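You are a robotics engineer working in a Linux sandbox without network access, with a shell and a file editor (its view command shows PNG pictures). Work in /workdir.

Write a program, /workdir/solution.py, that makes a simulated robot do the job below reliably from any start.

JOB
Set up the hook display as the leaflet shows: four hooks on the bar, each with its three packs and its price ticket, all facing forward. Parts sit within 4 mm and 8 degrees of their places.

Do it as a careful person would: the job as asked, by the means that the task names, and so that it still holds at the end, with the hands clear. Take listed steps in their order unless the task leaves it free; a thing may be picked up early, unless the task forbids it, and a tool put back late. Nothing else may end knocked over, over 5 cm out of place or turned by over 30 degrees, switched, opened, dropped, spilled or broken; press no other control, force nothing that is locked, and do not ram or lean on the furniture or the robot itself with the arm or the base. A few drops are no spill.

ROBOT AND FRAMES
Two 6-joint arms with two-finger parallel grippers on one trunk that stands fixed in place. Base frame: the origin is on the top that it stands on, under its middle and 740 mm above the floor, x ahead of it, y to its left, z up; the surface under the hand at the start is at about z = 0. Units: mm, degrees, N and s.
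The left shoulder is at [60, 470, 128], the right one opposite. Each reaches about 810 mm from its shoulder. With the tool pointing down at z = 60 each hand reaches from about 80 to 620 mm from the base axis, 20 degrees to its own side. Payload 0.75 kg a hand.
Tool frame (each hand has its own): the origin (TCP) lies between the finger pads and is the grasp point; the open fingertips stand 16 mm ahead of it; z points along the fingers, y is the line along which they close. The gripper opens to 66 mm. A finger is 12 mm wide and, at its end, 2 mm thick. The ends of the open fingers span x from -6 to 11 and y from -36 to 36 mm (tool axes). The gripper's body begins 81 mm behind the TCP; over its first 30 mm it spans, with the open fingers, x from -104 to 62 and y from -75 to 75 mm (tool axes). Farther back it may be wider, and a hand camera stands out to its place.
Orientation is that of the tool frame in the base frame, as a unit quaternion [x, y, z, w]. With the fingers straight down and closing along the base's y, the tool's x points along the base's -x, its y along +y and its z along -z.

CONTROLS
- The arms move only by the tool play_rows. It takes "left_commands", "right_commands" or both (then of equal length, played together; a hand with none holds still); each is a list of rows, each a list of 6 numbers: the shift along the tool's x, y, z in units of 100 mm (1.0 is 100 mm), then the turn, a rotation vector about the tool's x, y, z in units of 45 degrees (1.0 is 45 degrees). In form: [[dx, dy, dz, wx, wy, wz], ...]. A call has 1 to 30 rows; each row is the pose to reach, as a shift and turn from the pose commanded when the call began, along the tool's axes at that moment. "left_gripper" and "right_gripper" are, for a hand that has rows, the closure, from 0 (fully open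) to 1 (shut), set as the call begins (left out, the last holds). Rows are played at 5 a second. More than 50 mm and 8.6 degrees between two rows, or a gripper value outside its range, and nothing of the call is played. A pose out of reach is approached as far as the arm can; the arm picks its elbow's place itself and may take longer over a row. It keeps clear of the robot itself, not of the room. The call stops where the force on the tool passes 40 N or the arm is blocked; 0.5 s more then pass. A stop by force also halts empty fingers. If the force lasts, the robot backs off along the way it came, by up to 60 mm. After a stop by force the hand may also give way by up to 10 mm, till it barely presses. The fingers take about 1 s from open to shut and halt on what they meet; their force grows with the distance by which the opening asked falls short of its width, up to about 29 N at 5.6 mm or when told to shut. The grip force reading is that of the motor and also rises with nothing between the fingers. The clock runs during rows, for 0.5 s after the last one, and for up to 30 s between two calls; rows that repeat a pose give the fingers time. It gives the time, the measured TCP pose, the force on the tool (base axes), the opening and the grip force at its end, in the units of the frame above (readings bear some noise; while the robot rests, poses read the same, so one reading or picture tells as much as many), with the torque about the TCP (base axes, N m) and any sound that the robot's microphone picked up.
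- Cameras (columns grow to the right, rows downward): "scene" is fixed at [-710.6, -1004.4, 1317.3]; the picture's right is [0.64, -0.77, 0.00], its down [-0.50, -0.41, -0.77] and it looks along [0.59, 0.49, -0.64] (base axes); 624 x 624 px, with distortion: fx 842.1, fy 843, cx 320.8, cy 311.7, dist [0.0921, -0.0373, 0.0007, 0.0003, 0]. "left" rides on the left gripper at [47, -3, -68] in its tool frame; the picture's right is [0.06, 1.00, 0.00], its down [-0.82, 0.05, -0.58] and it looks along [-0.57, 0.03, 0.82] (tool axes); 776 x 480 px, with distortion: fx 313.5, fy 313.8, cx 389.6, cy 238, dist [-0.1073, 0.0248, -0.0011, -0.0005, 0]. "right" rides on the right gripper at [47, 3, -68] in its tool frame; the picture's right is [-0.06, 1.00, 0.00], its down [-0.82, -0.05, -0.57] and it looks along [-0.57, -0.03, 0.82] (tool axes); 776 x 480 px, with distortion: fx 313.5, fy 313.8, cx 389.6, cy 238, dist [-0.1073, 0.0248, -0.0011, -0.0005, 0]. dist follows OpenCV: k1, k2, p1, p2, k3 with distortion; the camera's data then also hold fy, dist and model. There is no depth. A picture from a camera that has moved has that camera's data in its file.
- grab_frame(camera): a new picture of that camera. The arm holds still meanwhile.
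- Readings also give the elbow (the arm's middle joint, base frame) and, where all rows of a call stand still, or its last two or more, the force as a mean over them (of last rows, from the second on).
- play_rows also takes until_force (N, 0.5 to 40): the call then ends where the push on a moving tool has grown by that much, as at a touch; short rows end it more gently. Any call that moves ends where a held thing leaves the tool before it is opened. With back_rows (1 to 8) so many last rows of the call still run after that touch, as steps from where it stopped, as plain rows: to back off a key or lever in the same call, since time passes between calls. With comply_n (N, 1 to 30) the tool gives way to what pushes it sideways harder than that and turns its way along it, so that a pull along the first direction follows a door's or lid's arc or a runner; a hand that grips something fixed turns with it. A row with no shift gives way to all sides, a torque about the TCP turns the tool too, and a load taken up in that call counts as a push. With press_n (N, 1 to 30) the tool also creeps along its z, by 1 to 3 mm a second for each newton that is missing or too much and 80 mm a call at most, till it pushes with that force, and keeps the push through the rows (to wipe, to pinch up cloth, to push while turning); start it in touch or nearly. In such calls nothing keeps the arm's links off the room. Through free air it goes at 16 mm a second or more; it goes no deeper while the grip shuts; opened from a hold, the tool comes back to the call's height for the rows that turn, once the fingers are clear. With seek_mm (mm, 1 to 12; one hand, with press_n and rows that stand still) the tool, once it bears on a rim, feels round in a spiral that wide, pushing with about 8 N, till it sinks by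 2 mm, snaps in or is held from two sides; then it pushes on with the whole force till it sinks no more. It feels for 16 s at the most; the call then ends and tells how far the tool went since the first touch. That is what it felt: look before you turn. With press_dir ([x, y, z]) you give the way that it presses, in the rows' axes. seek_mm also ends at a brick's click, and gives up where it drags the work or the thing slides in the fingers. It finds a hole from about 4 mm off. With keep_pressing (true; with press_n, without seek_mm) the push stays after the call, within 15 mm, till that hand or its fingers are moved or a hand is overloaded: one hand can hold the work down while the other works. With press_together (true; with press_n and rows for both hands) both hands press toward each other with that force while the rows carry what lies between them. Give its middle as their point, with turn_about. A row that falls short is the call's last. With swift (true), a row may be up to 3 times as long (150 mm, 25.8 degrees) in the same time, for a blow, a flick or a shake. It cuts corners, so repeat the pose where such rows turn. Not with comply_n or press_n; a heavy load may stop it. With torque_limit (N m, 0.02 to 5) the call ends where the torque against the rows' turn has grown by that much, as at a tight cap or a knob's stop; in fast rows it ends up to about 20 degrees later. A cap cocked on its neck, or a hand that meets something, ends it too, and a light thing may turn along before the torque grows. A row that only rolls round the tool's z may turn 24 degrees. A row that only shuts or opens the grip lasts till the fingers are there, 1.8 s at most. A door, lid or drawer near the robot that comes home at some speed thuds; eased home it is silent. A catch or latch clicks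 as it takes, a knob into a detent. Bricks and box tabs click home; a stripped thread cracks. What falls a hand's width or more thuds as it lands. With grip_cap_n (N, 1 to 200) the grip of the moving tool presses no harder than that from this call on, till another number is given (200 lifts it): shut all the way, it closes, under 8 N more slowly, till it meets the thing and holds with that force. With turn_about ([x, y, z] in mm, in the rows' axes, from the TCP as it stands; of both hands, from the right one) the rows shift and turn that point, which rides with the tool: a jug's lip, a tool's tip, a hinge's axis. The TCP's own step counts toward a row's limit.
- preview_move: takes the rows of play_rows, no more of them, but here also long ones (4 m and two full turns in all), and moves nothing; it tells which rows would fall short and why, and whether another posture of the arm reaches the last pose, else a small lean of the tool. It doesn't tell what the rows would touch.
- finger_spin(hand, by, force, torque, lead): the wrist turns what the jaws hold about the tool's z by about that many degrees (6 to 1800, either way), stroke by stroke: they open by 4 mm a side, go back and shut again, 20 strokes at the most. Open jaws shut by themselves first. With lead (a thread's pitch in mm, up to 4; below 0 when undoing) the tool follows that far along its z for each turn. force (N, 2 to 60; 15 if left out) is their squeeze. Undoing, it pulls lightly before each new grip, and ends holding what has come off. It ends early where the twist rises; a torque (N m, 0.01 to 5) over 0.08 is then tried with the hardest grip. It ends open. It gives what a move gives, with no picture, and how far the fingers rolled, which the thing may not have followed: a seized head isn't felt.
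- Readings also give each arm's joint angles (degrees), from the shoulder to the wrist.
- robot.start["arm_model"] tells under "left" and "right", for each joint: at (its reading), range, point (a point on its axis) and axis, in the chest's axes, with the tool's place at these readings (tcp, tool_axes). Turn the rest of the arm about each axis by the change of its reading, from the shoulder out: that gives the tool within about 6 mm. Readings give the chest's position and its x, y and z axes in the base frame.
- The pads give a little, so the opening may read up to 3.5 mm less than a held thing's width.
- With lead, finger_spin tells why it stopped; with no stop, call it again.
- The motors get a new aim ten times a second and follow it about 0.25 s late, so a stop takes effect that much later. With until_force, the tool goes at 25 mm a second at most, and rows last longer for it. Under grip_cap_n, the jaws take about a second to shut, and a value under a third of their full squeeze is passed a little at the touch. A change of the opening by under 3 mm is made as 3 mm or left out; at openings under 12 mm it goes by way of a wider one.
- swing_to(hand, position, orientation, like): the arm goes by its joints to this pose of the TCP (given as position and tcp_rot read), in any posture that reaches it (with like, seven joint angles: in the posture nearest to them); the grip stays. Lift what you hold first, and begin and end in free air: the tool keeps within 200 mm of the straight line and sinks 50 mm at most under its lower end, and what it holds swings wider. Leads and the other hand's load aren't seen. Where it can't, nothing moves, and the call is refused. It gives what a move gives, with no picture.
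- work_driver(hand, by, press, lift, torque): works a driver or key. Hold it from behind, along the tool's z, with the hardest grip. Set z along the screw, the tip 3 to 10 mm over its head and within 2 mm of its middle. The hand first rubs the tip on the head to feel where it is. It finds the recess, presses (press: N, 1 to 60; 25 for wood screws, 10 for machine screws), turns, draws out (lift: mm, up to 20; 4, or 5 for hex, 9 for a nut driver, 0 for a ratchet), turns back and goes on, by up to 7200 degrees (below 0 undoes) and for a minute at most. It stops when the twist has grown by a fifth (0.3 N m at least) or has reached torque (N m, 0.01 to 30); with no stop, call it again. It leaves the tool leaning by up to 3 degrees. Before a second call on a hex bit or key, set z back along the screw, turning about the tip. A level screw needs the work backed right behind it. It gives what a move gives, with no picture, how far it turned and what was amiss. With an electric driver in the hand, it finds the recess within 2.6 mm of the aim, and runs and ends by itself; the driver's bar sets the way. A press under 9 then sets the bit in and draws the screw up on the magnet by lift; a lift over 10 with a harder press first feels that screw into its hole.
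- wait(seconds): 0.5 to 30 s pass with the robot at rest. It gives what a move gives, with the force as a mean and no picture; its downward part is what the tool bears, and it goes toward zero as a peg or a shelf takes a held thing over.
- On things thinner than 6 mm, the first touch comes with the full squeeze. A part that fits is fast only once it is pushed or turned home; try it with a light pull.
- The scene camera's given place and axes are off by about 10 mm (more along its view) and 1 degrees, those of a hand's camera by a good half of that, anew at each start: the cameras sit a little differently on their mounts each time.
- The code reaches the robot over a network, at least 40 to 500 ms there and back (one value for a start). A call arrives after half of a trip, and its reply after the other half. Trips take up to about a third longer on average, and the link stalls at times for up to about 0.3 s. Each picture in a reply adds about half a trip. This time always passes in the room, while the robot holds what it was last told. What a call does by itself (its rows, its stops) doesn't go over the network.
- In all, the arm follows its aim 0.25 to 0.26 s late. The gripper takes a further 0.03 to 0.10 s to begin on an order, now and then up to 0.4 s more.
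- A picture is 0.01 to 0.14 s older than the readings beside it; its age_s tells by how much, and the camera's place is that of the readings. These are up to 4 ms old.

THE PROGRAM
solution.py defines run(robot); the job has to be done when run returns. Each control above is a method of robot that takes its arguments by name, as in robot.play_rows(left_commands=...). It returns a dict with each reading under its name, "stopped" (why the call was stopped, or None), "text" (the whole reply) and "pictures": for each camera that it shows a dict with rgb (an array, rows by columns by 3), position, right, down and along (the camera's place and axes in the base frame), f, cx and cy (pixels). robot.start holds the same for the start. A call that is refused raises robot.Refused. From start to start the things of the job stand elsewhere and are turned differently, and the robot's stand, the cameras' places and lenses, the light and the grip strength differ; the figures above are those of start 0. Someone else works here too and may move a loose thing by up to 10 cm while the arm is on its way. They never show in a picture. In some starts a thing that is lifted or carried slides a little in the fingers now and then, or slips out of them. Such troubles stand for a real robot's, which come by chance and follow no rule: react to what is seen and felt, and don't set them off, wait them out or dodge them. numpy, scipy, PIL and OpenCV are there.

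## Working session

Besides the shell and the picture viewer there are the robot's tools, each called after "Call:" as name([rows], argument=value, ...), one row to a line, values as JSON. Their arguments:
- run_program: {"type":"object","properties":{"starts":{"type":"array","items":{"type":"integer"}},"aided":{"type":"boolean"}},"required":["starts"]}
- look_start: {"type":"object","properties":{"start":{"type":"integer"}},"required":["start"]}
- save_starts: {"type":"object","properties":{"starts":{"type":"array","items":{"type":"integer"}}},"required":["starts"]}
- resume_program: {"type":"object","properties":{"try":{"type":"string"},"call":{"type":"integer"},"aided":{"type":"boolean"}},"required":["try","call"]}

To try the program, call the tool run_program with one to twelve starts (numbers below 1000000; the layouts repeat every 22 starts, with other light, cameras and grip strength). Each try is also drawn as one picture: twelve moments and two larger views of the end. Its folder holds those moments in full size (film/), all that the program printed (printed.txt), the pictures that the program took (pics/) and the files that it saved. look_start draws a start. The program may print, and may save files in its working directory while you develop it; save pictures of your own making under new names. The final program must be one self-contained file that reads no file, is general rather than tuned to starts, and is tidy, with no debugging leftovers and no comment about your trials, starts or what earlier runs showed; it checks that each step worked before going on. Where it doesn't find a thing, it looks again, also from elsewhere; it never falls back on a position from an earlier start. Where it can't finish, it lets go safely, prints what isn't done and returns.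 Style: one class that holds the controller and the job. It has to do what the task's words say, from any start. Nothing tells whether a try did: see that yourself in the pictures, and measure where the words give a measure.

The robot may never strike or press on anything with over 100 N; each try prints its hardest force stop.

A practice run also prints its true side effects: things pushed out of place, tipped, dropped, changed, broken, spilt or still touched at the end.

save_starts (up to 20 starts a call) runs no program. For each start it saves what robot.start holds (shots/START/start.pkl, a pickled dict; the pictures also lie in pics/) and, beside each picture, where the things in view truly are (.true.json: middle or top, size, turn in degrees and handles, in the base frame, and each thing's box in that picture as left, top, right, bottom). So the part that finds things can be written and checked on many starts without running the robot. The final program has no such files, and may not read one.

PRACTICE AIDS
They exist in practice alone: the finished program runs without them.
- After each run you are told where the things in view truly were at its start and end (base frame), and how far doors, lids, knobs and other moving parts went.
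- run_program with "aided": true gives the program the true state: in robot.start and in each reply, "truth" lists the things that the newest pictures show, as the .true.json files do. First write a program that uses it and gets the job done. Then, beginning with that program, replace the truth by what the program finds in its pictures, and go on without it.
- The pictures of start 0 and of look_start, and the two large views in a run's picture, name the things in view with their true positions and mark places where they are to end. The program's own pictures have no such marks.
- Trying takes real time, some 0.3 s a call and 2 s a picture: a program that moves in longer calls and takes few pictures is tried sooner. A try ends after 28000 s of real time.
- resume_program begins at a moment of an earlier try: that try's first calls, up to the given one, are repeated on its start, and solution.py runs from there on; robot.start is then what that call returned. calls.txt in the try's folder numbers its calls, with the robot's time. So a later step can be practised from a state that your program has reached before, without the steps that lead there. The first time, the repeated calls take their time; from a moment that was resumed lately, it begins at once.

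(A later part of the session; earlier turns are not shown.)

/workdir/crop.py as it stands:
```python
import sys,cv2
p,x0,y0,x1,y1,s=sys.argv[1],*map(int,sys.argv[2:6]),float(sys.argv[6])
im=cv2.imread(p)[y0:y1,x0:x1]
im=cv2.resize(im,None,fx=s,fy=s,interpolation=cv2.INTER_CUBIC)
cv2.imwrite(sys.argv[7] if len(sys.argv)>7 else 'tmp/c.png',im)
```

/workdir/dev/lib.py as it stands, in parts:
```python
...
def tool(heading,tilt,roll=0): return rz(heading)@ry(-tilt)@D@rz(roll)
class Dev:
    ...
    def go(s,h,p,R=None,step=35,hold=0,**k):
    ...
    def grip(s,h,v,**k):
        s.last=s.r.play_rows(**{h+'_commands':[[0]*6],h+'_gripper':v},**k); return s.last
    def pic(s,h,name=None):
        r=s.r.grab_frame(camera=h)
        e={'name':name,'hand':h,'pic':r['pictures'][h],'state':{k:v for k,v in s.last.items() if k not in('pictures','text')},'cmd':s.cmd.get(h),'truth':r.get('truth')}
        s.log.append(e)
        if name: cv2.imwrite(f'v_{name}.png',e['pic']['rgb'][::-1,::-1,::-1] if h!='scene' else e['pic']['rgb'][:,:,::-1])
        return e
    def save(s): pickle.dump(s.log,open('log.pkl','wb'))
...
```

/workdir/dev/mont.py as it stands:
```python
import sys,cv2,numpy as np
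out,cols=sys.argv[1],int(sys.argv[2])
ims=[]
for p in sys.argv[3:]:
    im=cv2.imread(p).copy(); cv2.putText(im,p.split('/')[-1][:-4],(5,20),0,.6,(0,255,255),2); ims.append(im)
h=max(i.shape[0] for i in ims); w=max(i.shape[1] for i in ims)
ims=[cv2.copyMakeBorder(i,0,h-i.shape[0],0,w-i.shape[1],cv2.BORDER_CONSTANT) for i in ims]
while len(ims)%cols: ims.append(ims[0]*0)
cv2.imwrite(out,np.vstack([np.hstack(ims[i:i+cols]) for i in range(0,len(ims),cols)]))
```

View /workdir/tmp/a.png

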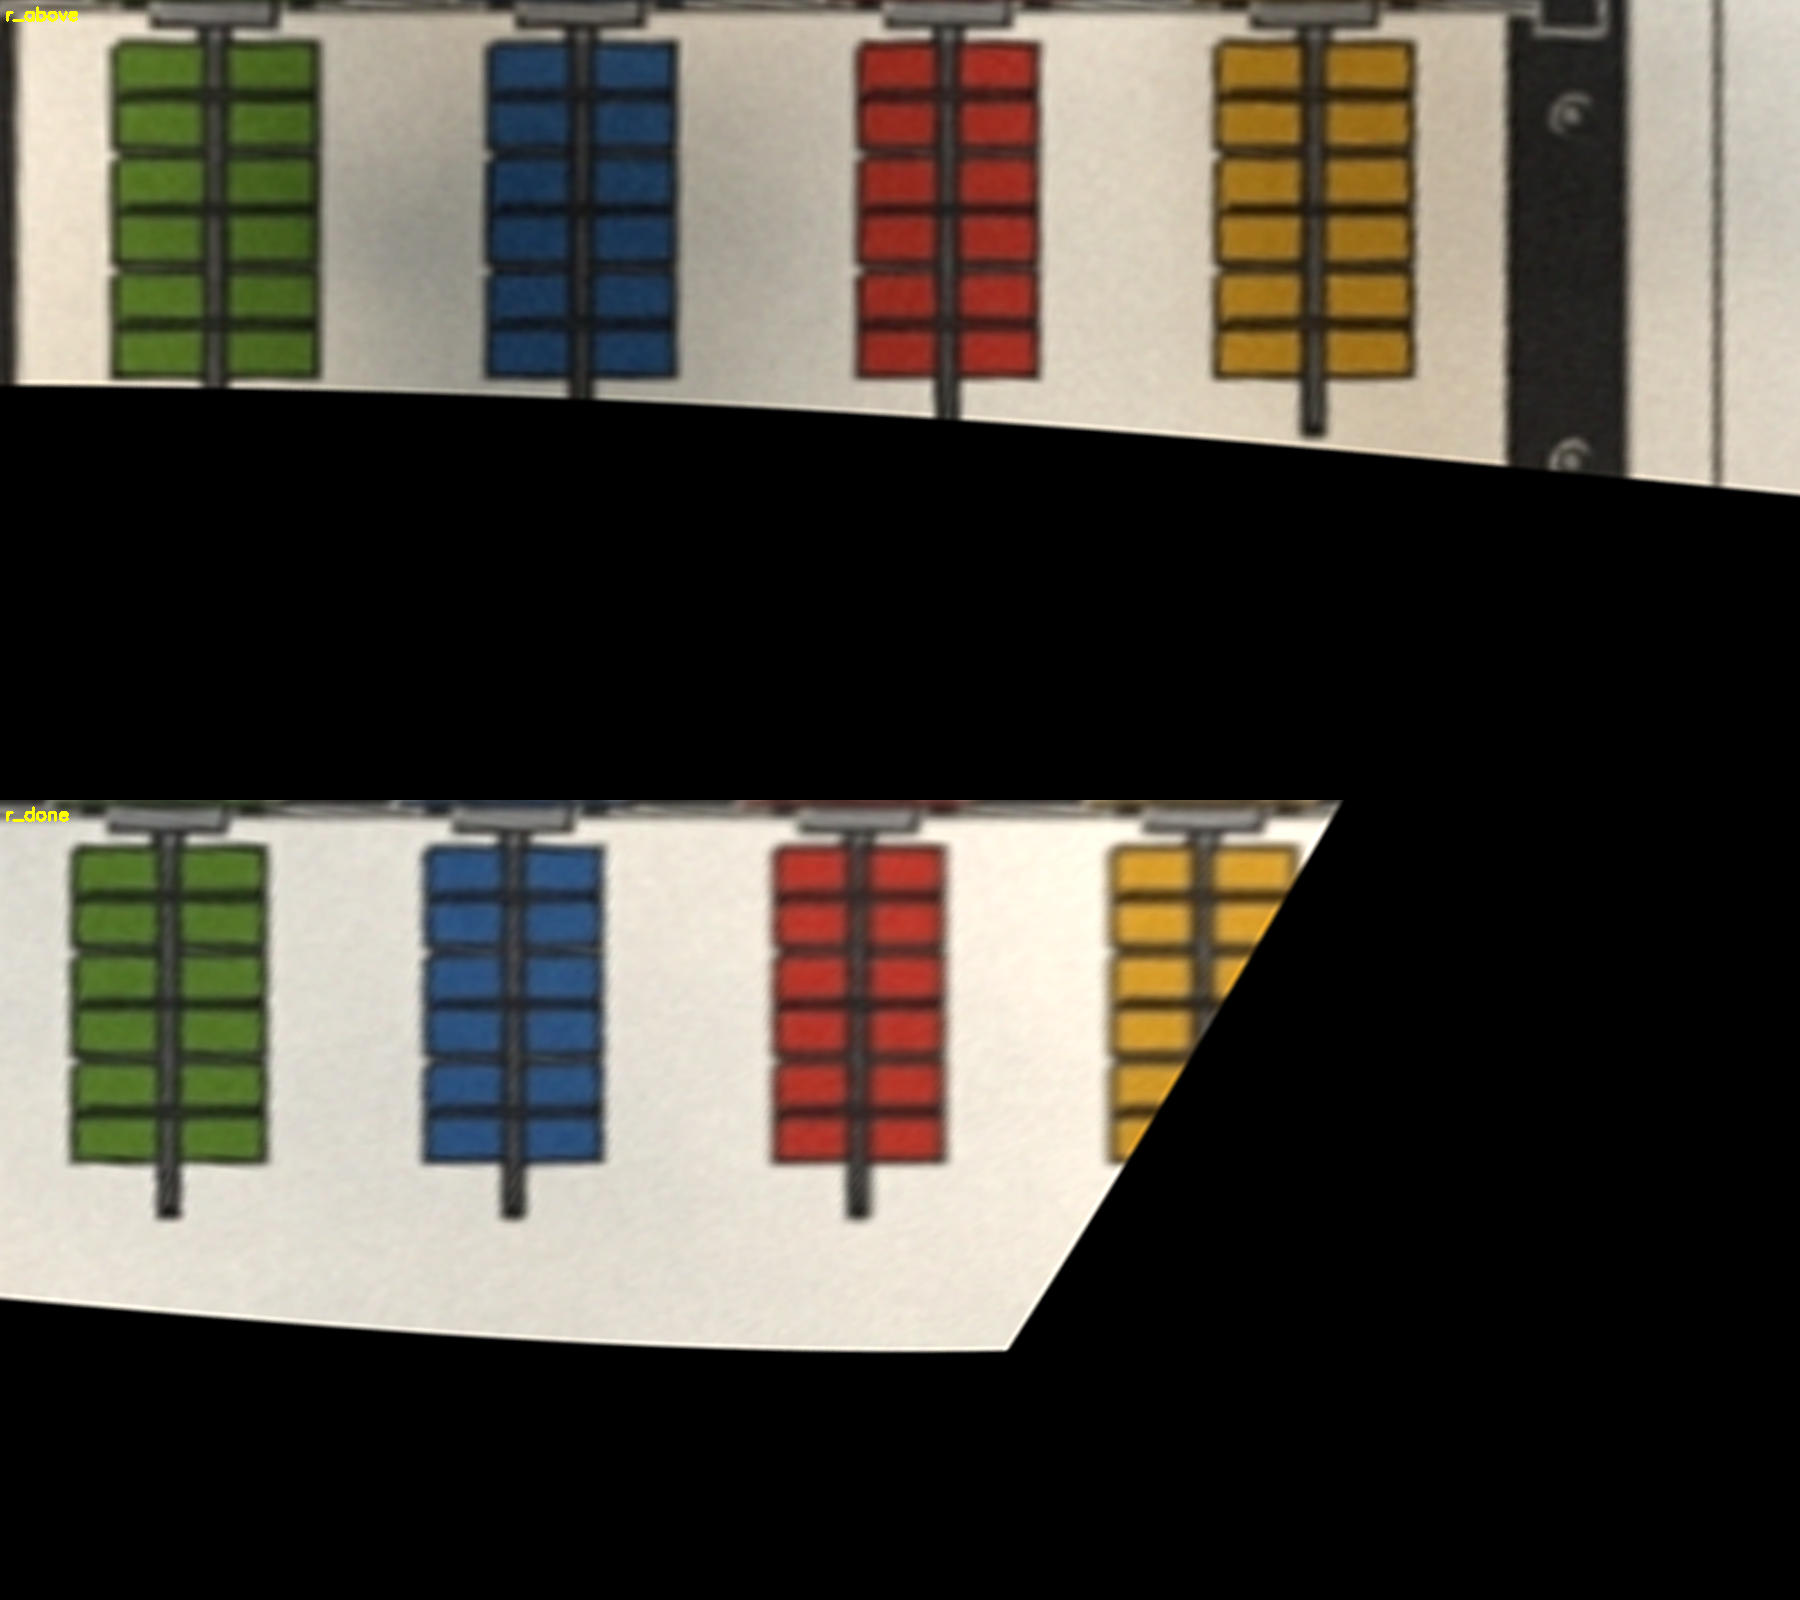

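```bash
cd /workdir
cat > solution.py <<'E'
import sys; sys.path.insert(0,'/workdir/dev')
from lib import *
def run(robot):
    d=Dev(robot)
    d.go('left',[330,200,280],tool(0,10))
    d.go('right',[300,-330,300],tool(0,10))
    # fingers against the wall
    for h,y in(('left',250),('right',-200)):
        d.go(h,[400,y,330],tool(0,60))
        for g in(0,.25,.5,.75,1):
            d.grip(h,g); d.grip(h,g); d.pic(h,f'fing_{h}_{g}')
        d.grip(h,0)
    d.go('right',[300,-400,300],tool(0,10))
    # hook at (269,310), yaw 23
    u=np.array([np.sin(np.radians(23)),-np.cos(np.radians(23)),0]); head=np.array([269,310,0])-u*50
    d.go('left',head+[0,0,220],tool(0,0))
    d.go('left',head+[0,0,200],tool(113,0))
    d.go('left',head+[0,0,110],tool(113,0),hold=2); d.pic('left','h0')
    d.go('left',head+[0,0,80],tool(113,0),hold=2); d.pic('left','h1')
    d.go('left',head+[0,0,50],tool(113,0),hold=2); d.pic('left','h2')
    d.grip('left',1); d.pic('left','h3'); print(d.last['left_gripper_width'],d.last['left_gripper_force'])
    d.go('left',head+[0,0,220],tool(113,0),hold=2); d.pic('left','h4')
    P=np.array([260,0,260.])
    d.go('left',P,tool(0,0),hold=2); e=d.pic('left','h5')
    for k,(hd,tilt) in enumerate([(0,0),(-45,0),(-90,0),(-135,0),(-180,0),(-180,-40),(-90,-40),(-90,40),(45,0),(90,0)]):
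        pass
    Rr=tool(90,65)
    d.go('right',[260,-200,270],Rr)
    d.go('right',[250,-70,262],Rr,hold=2); d.pic('right','o0')
    d.go('right',[215,-70,262],Rr,hold=2); d.pic('right','o1')
    d.go('right',[260,-60,240],Rr,hold=2); d.pic('right','o2')
    d.go('right',[260,-90,240],Rr,hold=2)
    d.go('left',P,tool(45,0),hold=2); d.pic('right','o3')
    d.go('left',P,tool(-45,0),hold=2); d.pic('right','o4')
    d.go('left',P,tool(-90,0),hold=2); d.pic('right','o5')
    d.go('left',P,tool(-135,0),hold=2); d.pic('right','o6')
    d.go('left',P,tool(-90,35),hold=2); d.pic('right','o7')
    d.go('right',[260,-200,270],Rr)
    d.save()
E
```

```text
(no output)
```

Call:
run_program(starts=[0])

```text
start 0: the program ran to its end; ended at 97 s after 70 calls; force stops 0; side effects: hd hook is still touched; picture: runs/006_start0/film.png
truly, at the start (base frame, mm): display hook middle [604.0, 237.0, 23.0], turned -105.0 degrees; green price ticket middle [412.0, -428.0, 27.0], turned -90.0 degrees; scourer pack middle [70.0, -324.0, 52.0], turned -51.0 degrees; scourer pack middle [161.0, -34.0, 52.0], turned -92.0 degrees; scourer pack middle [202.0, -127.0, 52.0], turned 69.0 degrees; display hook middle [269.0, 310.0, 23.0], turned 23.0 degrees; blue price ticket middle [412.0, -332.0, 27.0], turned -90.0 degrees; rim block pack middle [361.0, 434.0, 62.0], turned 140.0 degrees; rim block pack middle [339.0, 0.0, 62.0], turned 133.0 degrees; rim block pack middle [259.0, 432.0, 62.0], turned 94.0 degrees; display hook middle [77.0, 172.0, 23.0], turned -74.0 degrees; red price ticket middle [468.0, -428.0, 27.0], turned -90.0 degrees; lint sheet pack middle [248.0, -274.0, 67.0], turned -112.0 degrees; lint sheet pack middle [153.0, 322.0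, 67.0], turned -76.0 degrees; lint sheet pack middle [425.0, 407.0, 67.0], turned 55.0 degrees; display hook middle [302.0, 99.0, 23.0], turned 38.0 degrees
truly, at the end (base frame, mm): display hook middle [604.0, 237.0, 23.0], turned -105.0 degrees; green price ticket middle [412.0, -428.0, 27.0], turned -90.0 degrees; scourer pack middle [70.0, -324.0, 52.0], turned -51.0 degrees; scourer pack middle [161.0, -34.0, 52.0], turned -92.0 degrees; scourer pack middle [202.0, -127.0, 52.0], turned 69.0 degrees; display hook middle [253.0, 12.0, 202.0], turned -178.0 degrees; blue price ticket middle [412.0, -332.0, 27.0], turned -90.0 degrees; rim block pack middle [361.0, 434.0, 62.0], turned 140.0 degrees; rim block pack middle [339.0, 0.0, 62.0], turned 133.0 degrees; rim block pack middle [259.0, 432.0, 62.0], turned 94.0 degrees; display hook middle [77.0, 172.0, 23.0], turned -74.0 degrees; red price ticket middle [468.0, -428.0, 27.0], turned -90.0 degrees; lint sheet pack middle [248.0, -274.0, 67.0], turned -112.0 degrees; lint sheet pack middle [153.0, 322.0, 67.0], turned -76.0 degrees; lint sheet pack middle [425.0, 407.0, 67.0], turned 55.0 degrees; display hook middle [302.0, 99.0, 23.0], turned 38.0 degrees
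29.4 28.9
```

```bash
cd /workdir; d=runs/006_start0; python3 dev/mont.py tmp/a.png 2 $d/v_h0.png $d/v_h2.png $d/v_h3.png $d/v_h5.png $d/v_o0.png $d/v_o2.png $d/v_o5.png $d/v_fing_left_1.png
```

```text
(no output)
```

View /workdir/tmp/a.png

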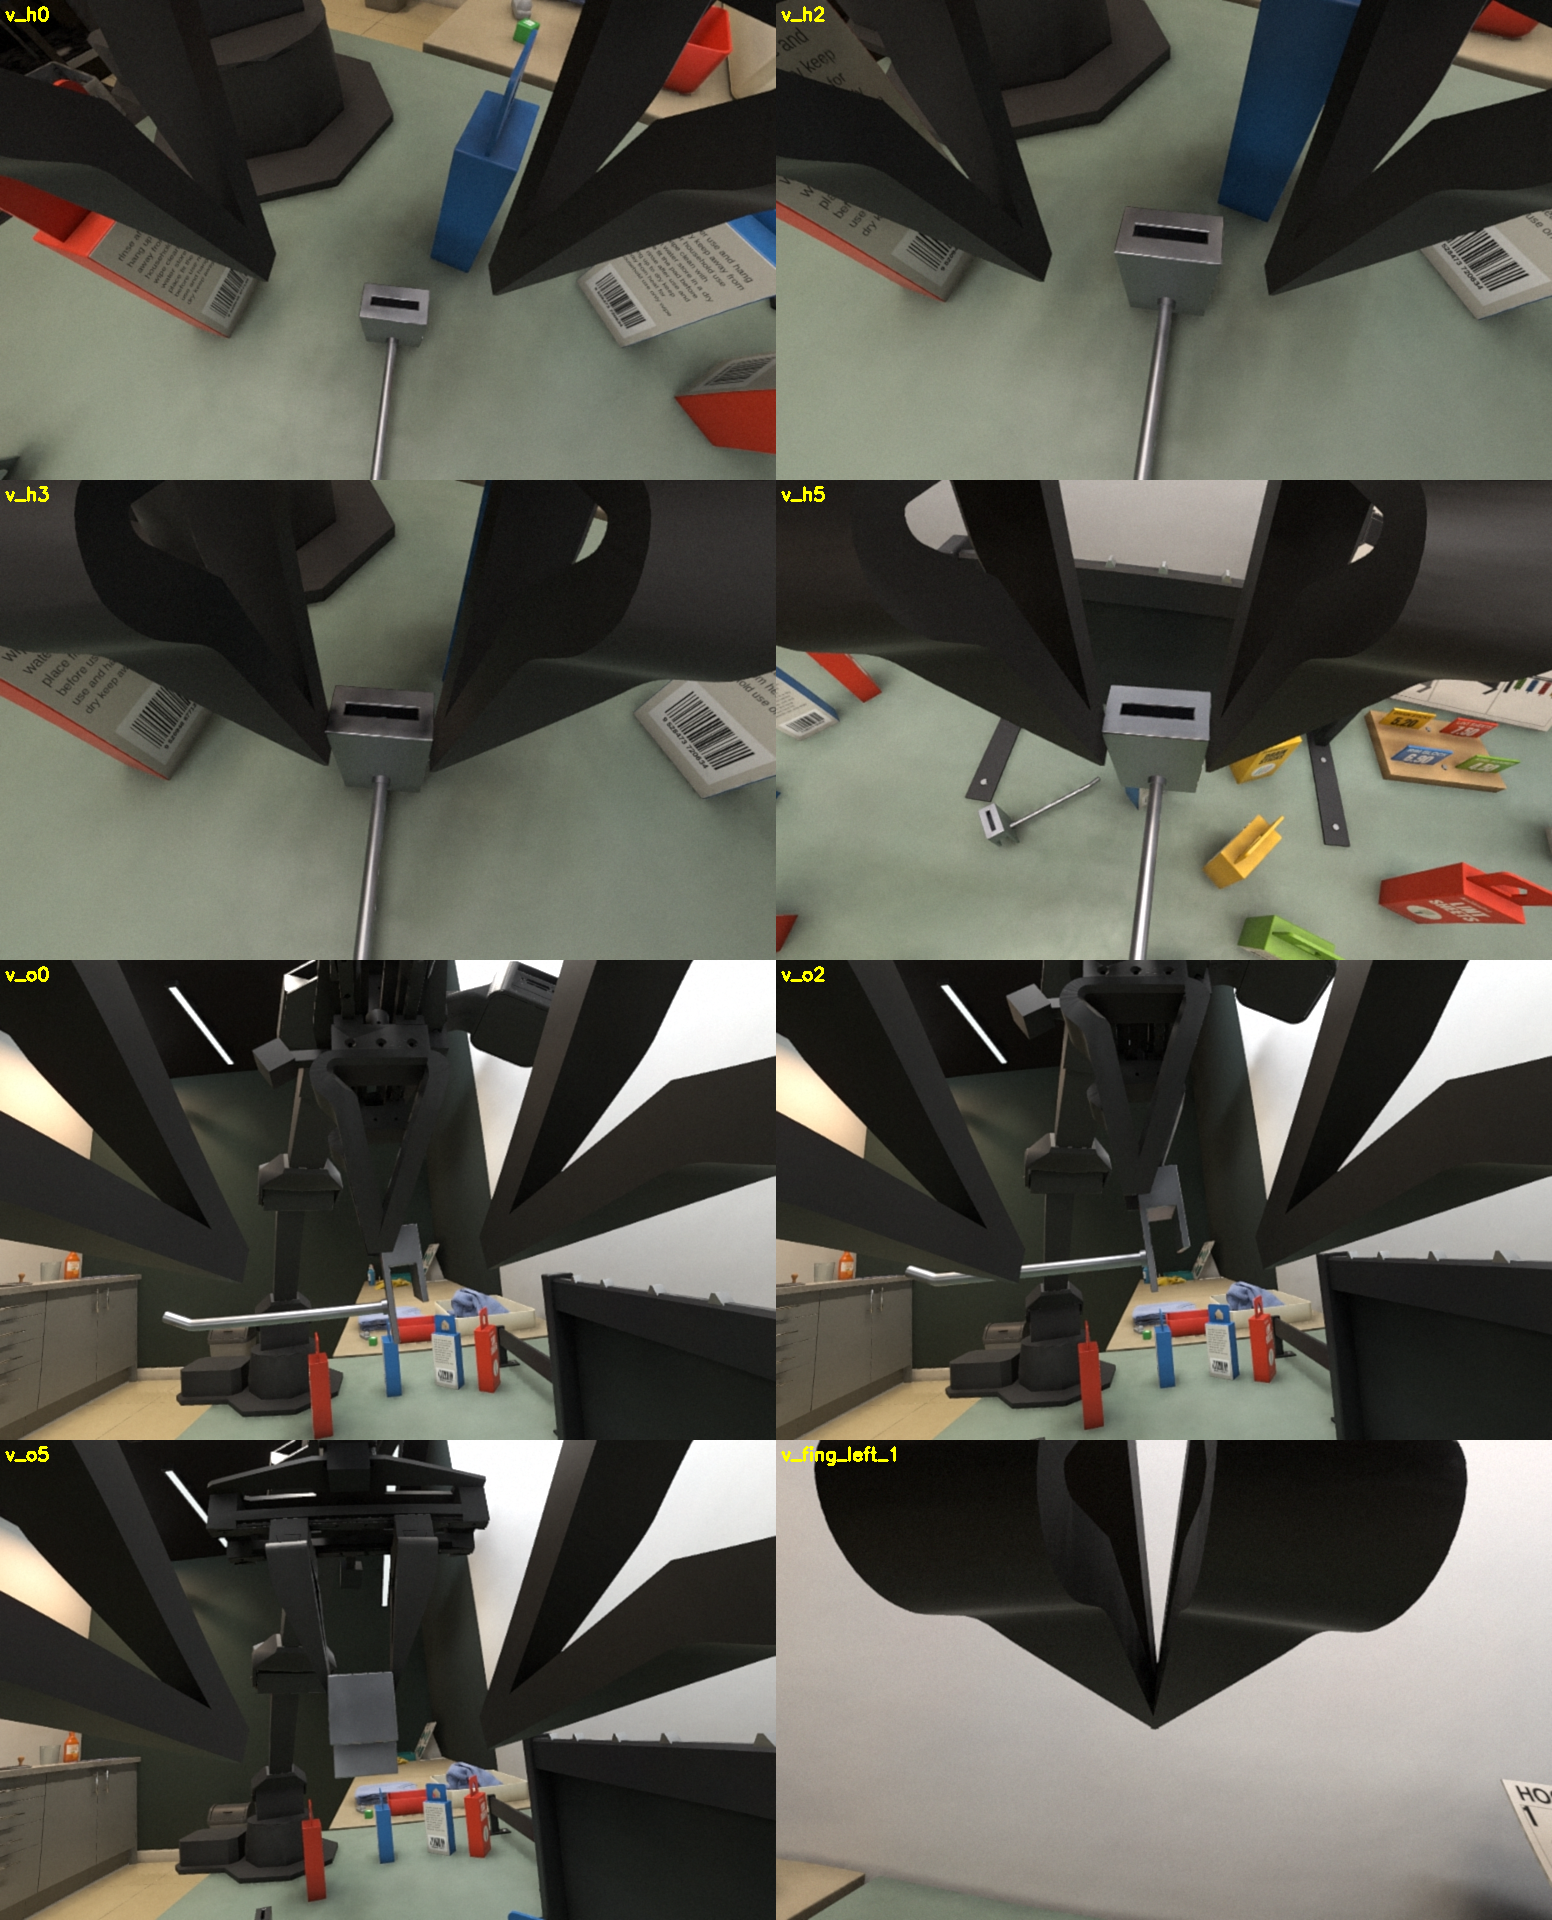

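```bash
cd /workdir; d=runs/006_start0; python3 - <<'E'
import cv2,numpy as np
d='runs/006_start0/'
def c(n,x0,y0,x1,y1,s):
    im=cv2.imread(d+f'v_{n}.png')[y0:y1,x0:x1].astype(np.float32)/255
    return cv2.resize((im**.6*255).astype(np.uint8),None,fx=s,fy=s,interpolation=cv2.INTER_CUBIC)
cv2.imwrite('tmp/a.png',np.vstack([c('o0',150,250,450,395,5),c('o1',250,250,550,395,5)]))
E
```

```text
(no output)
```

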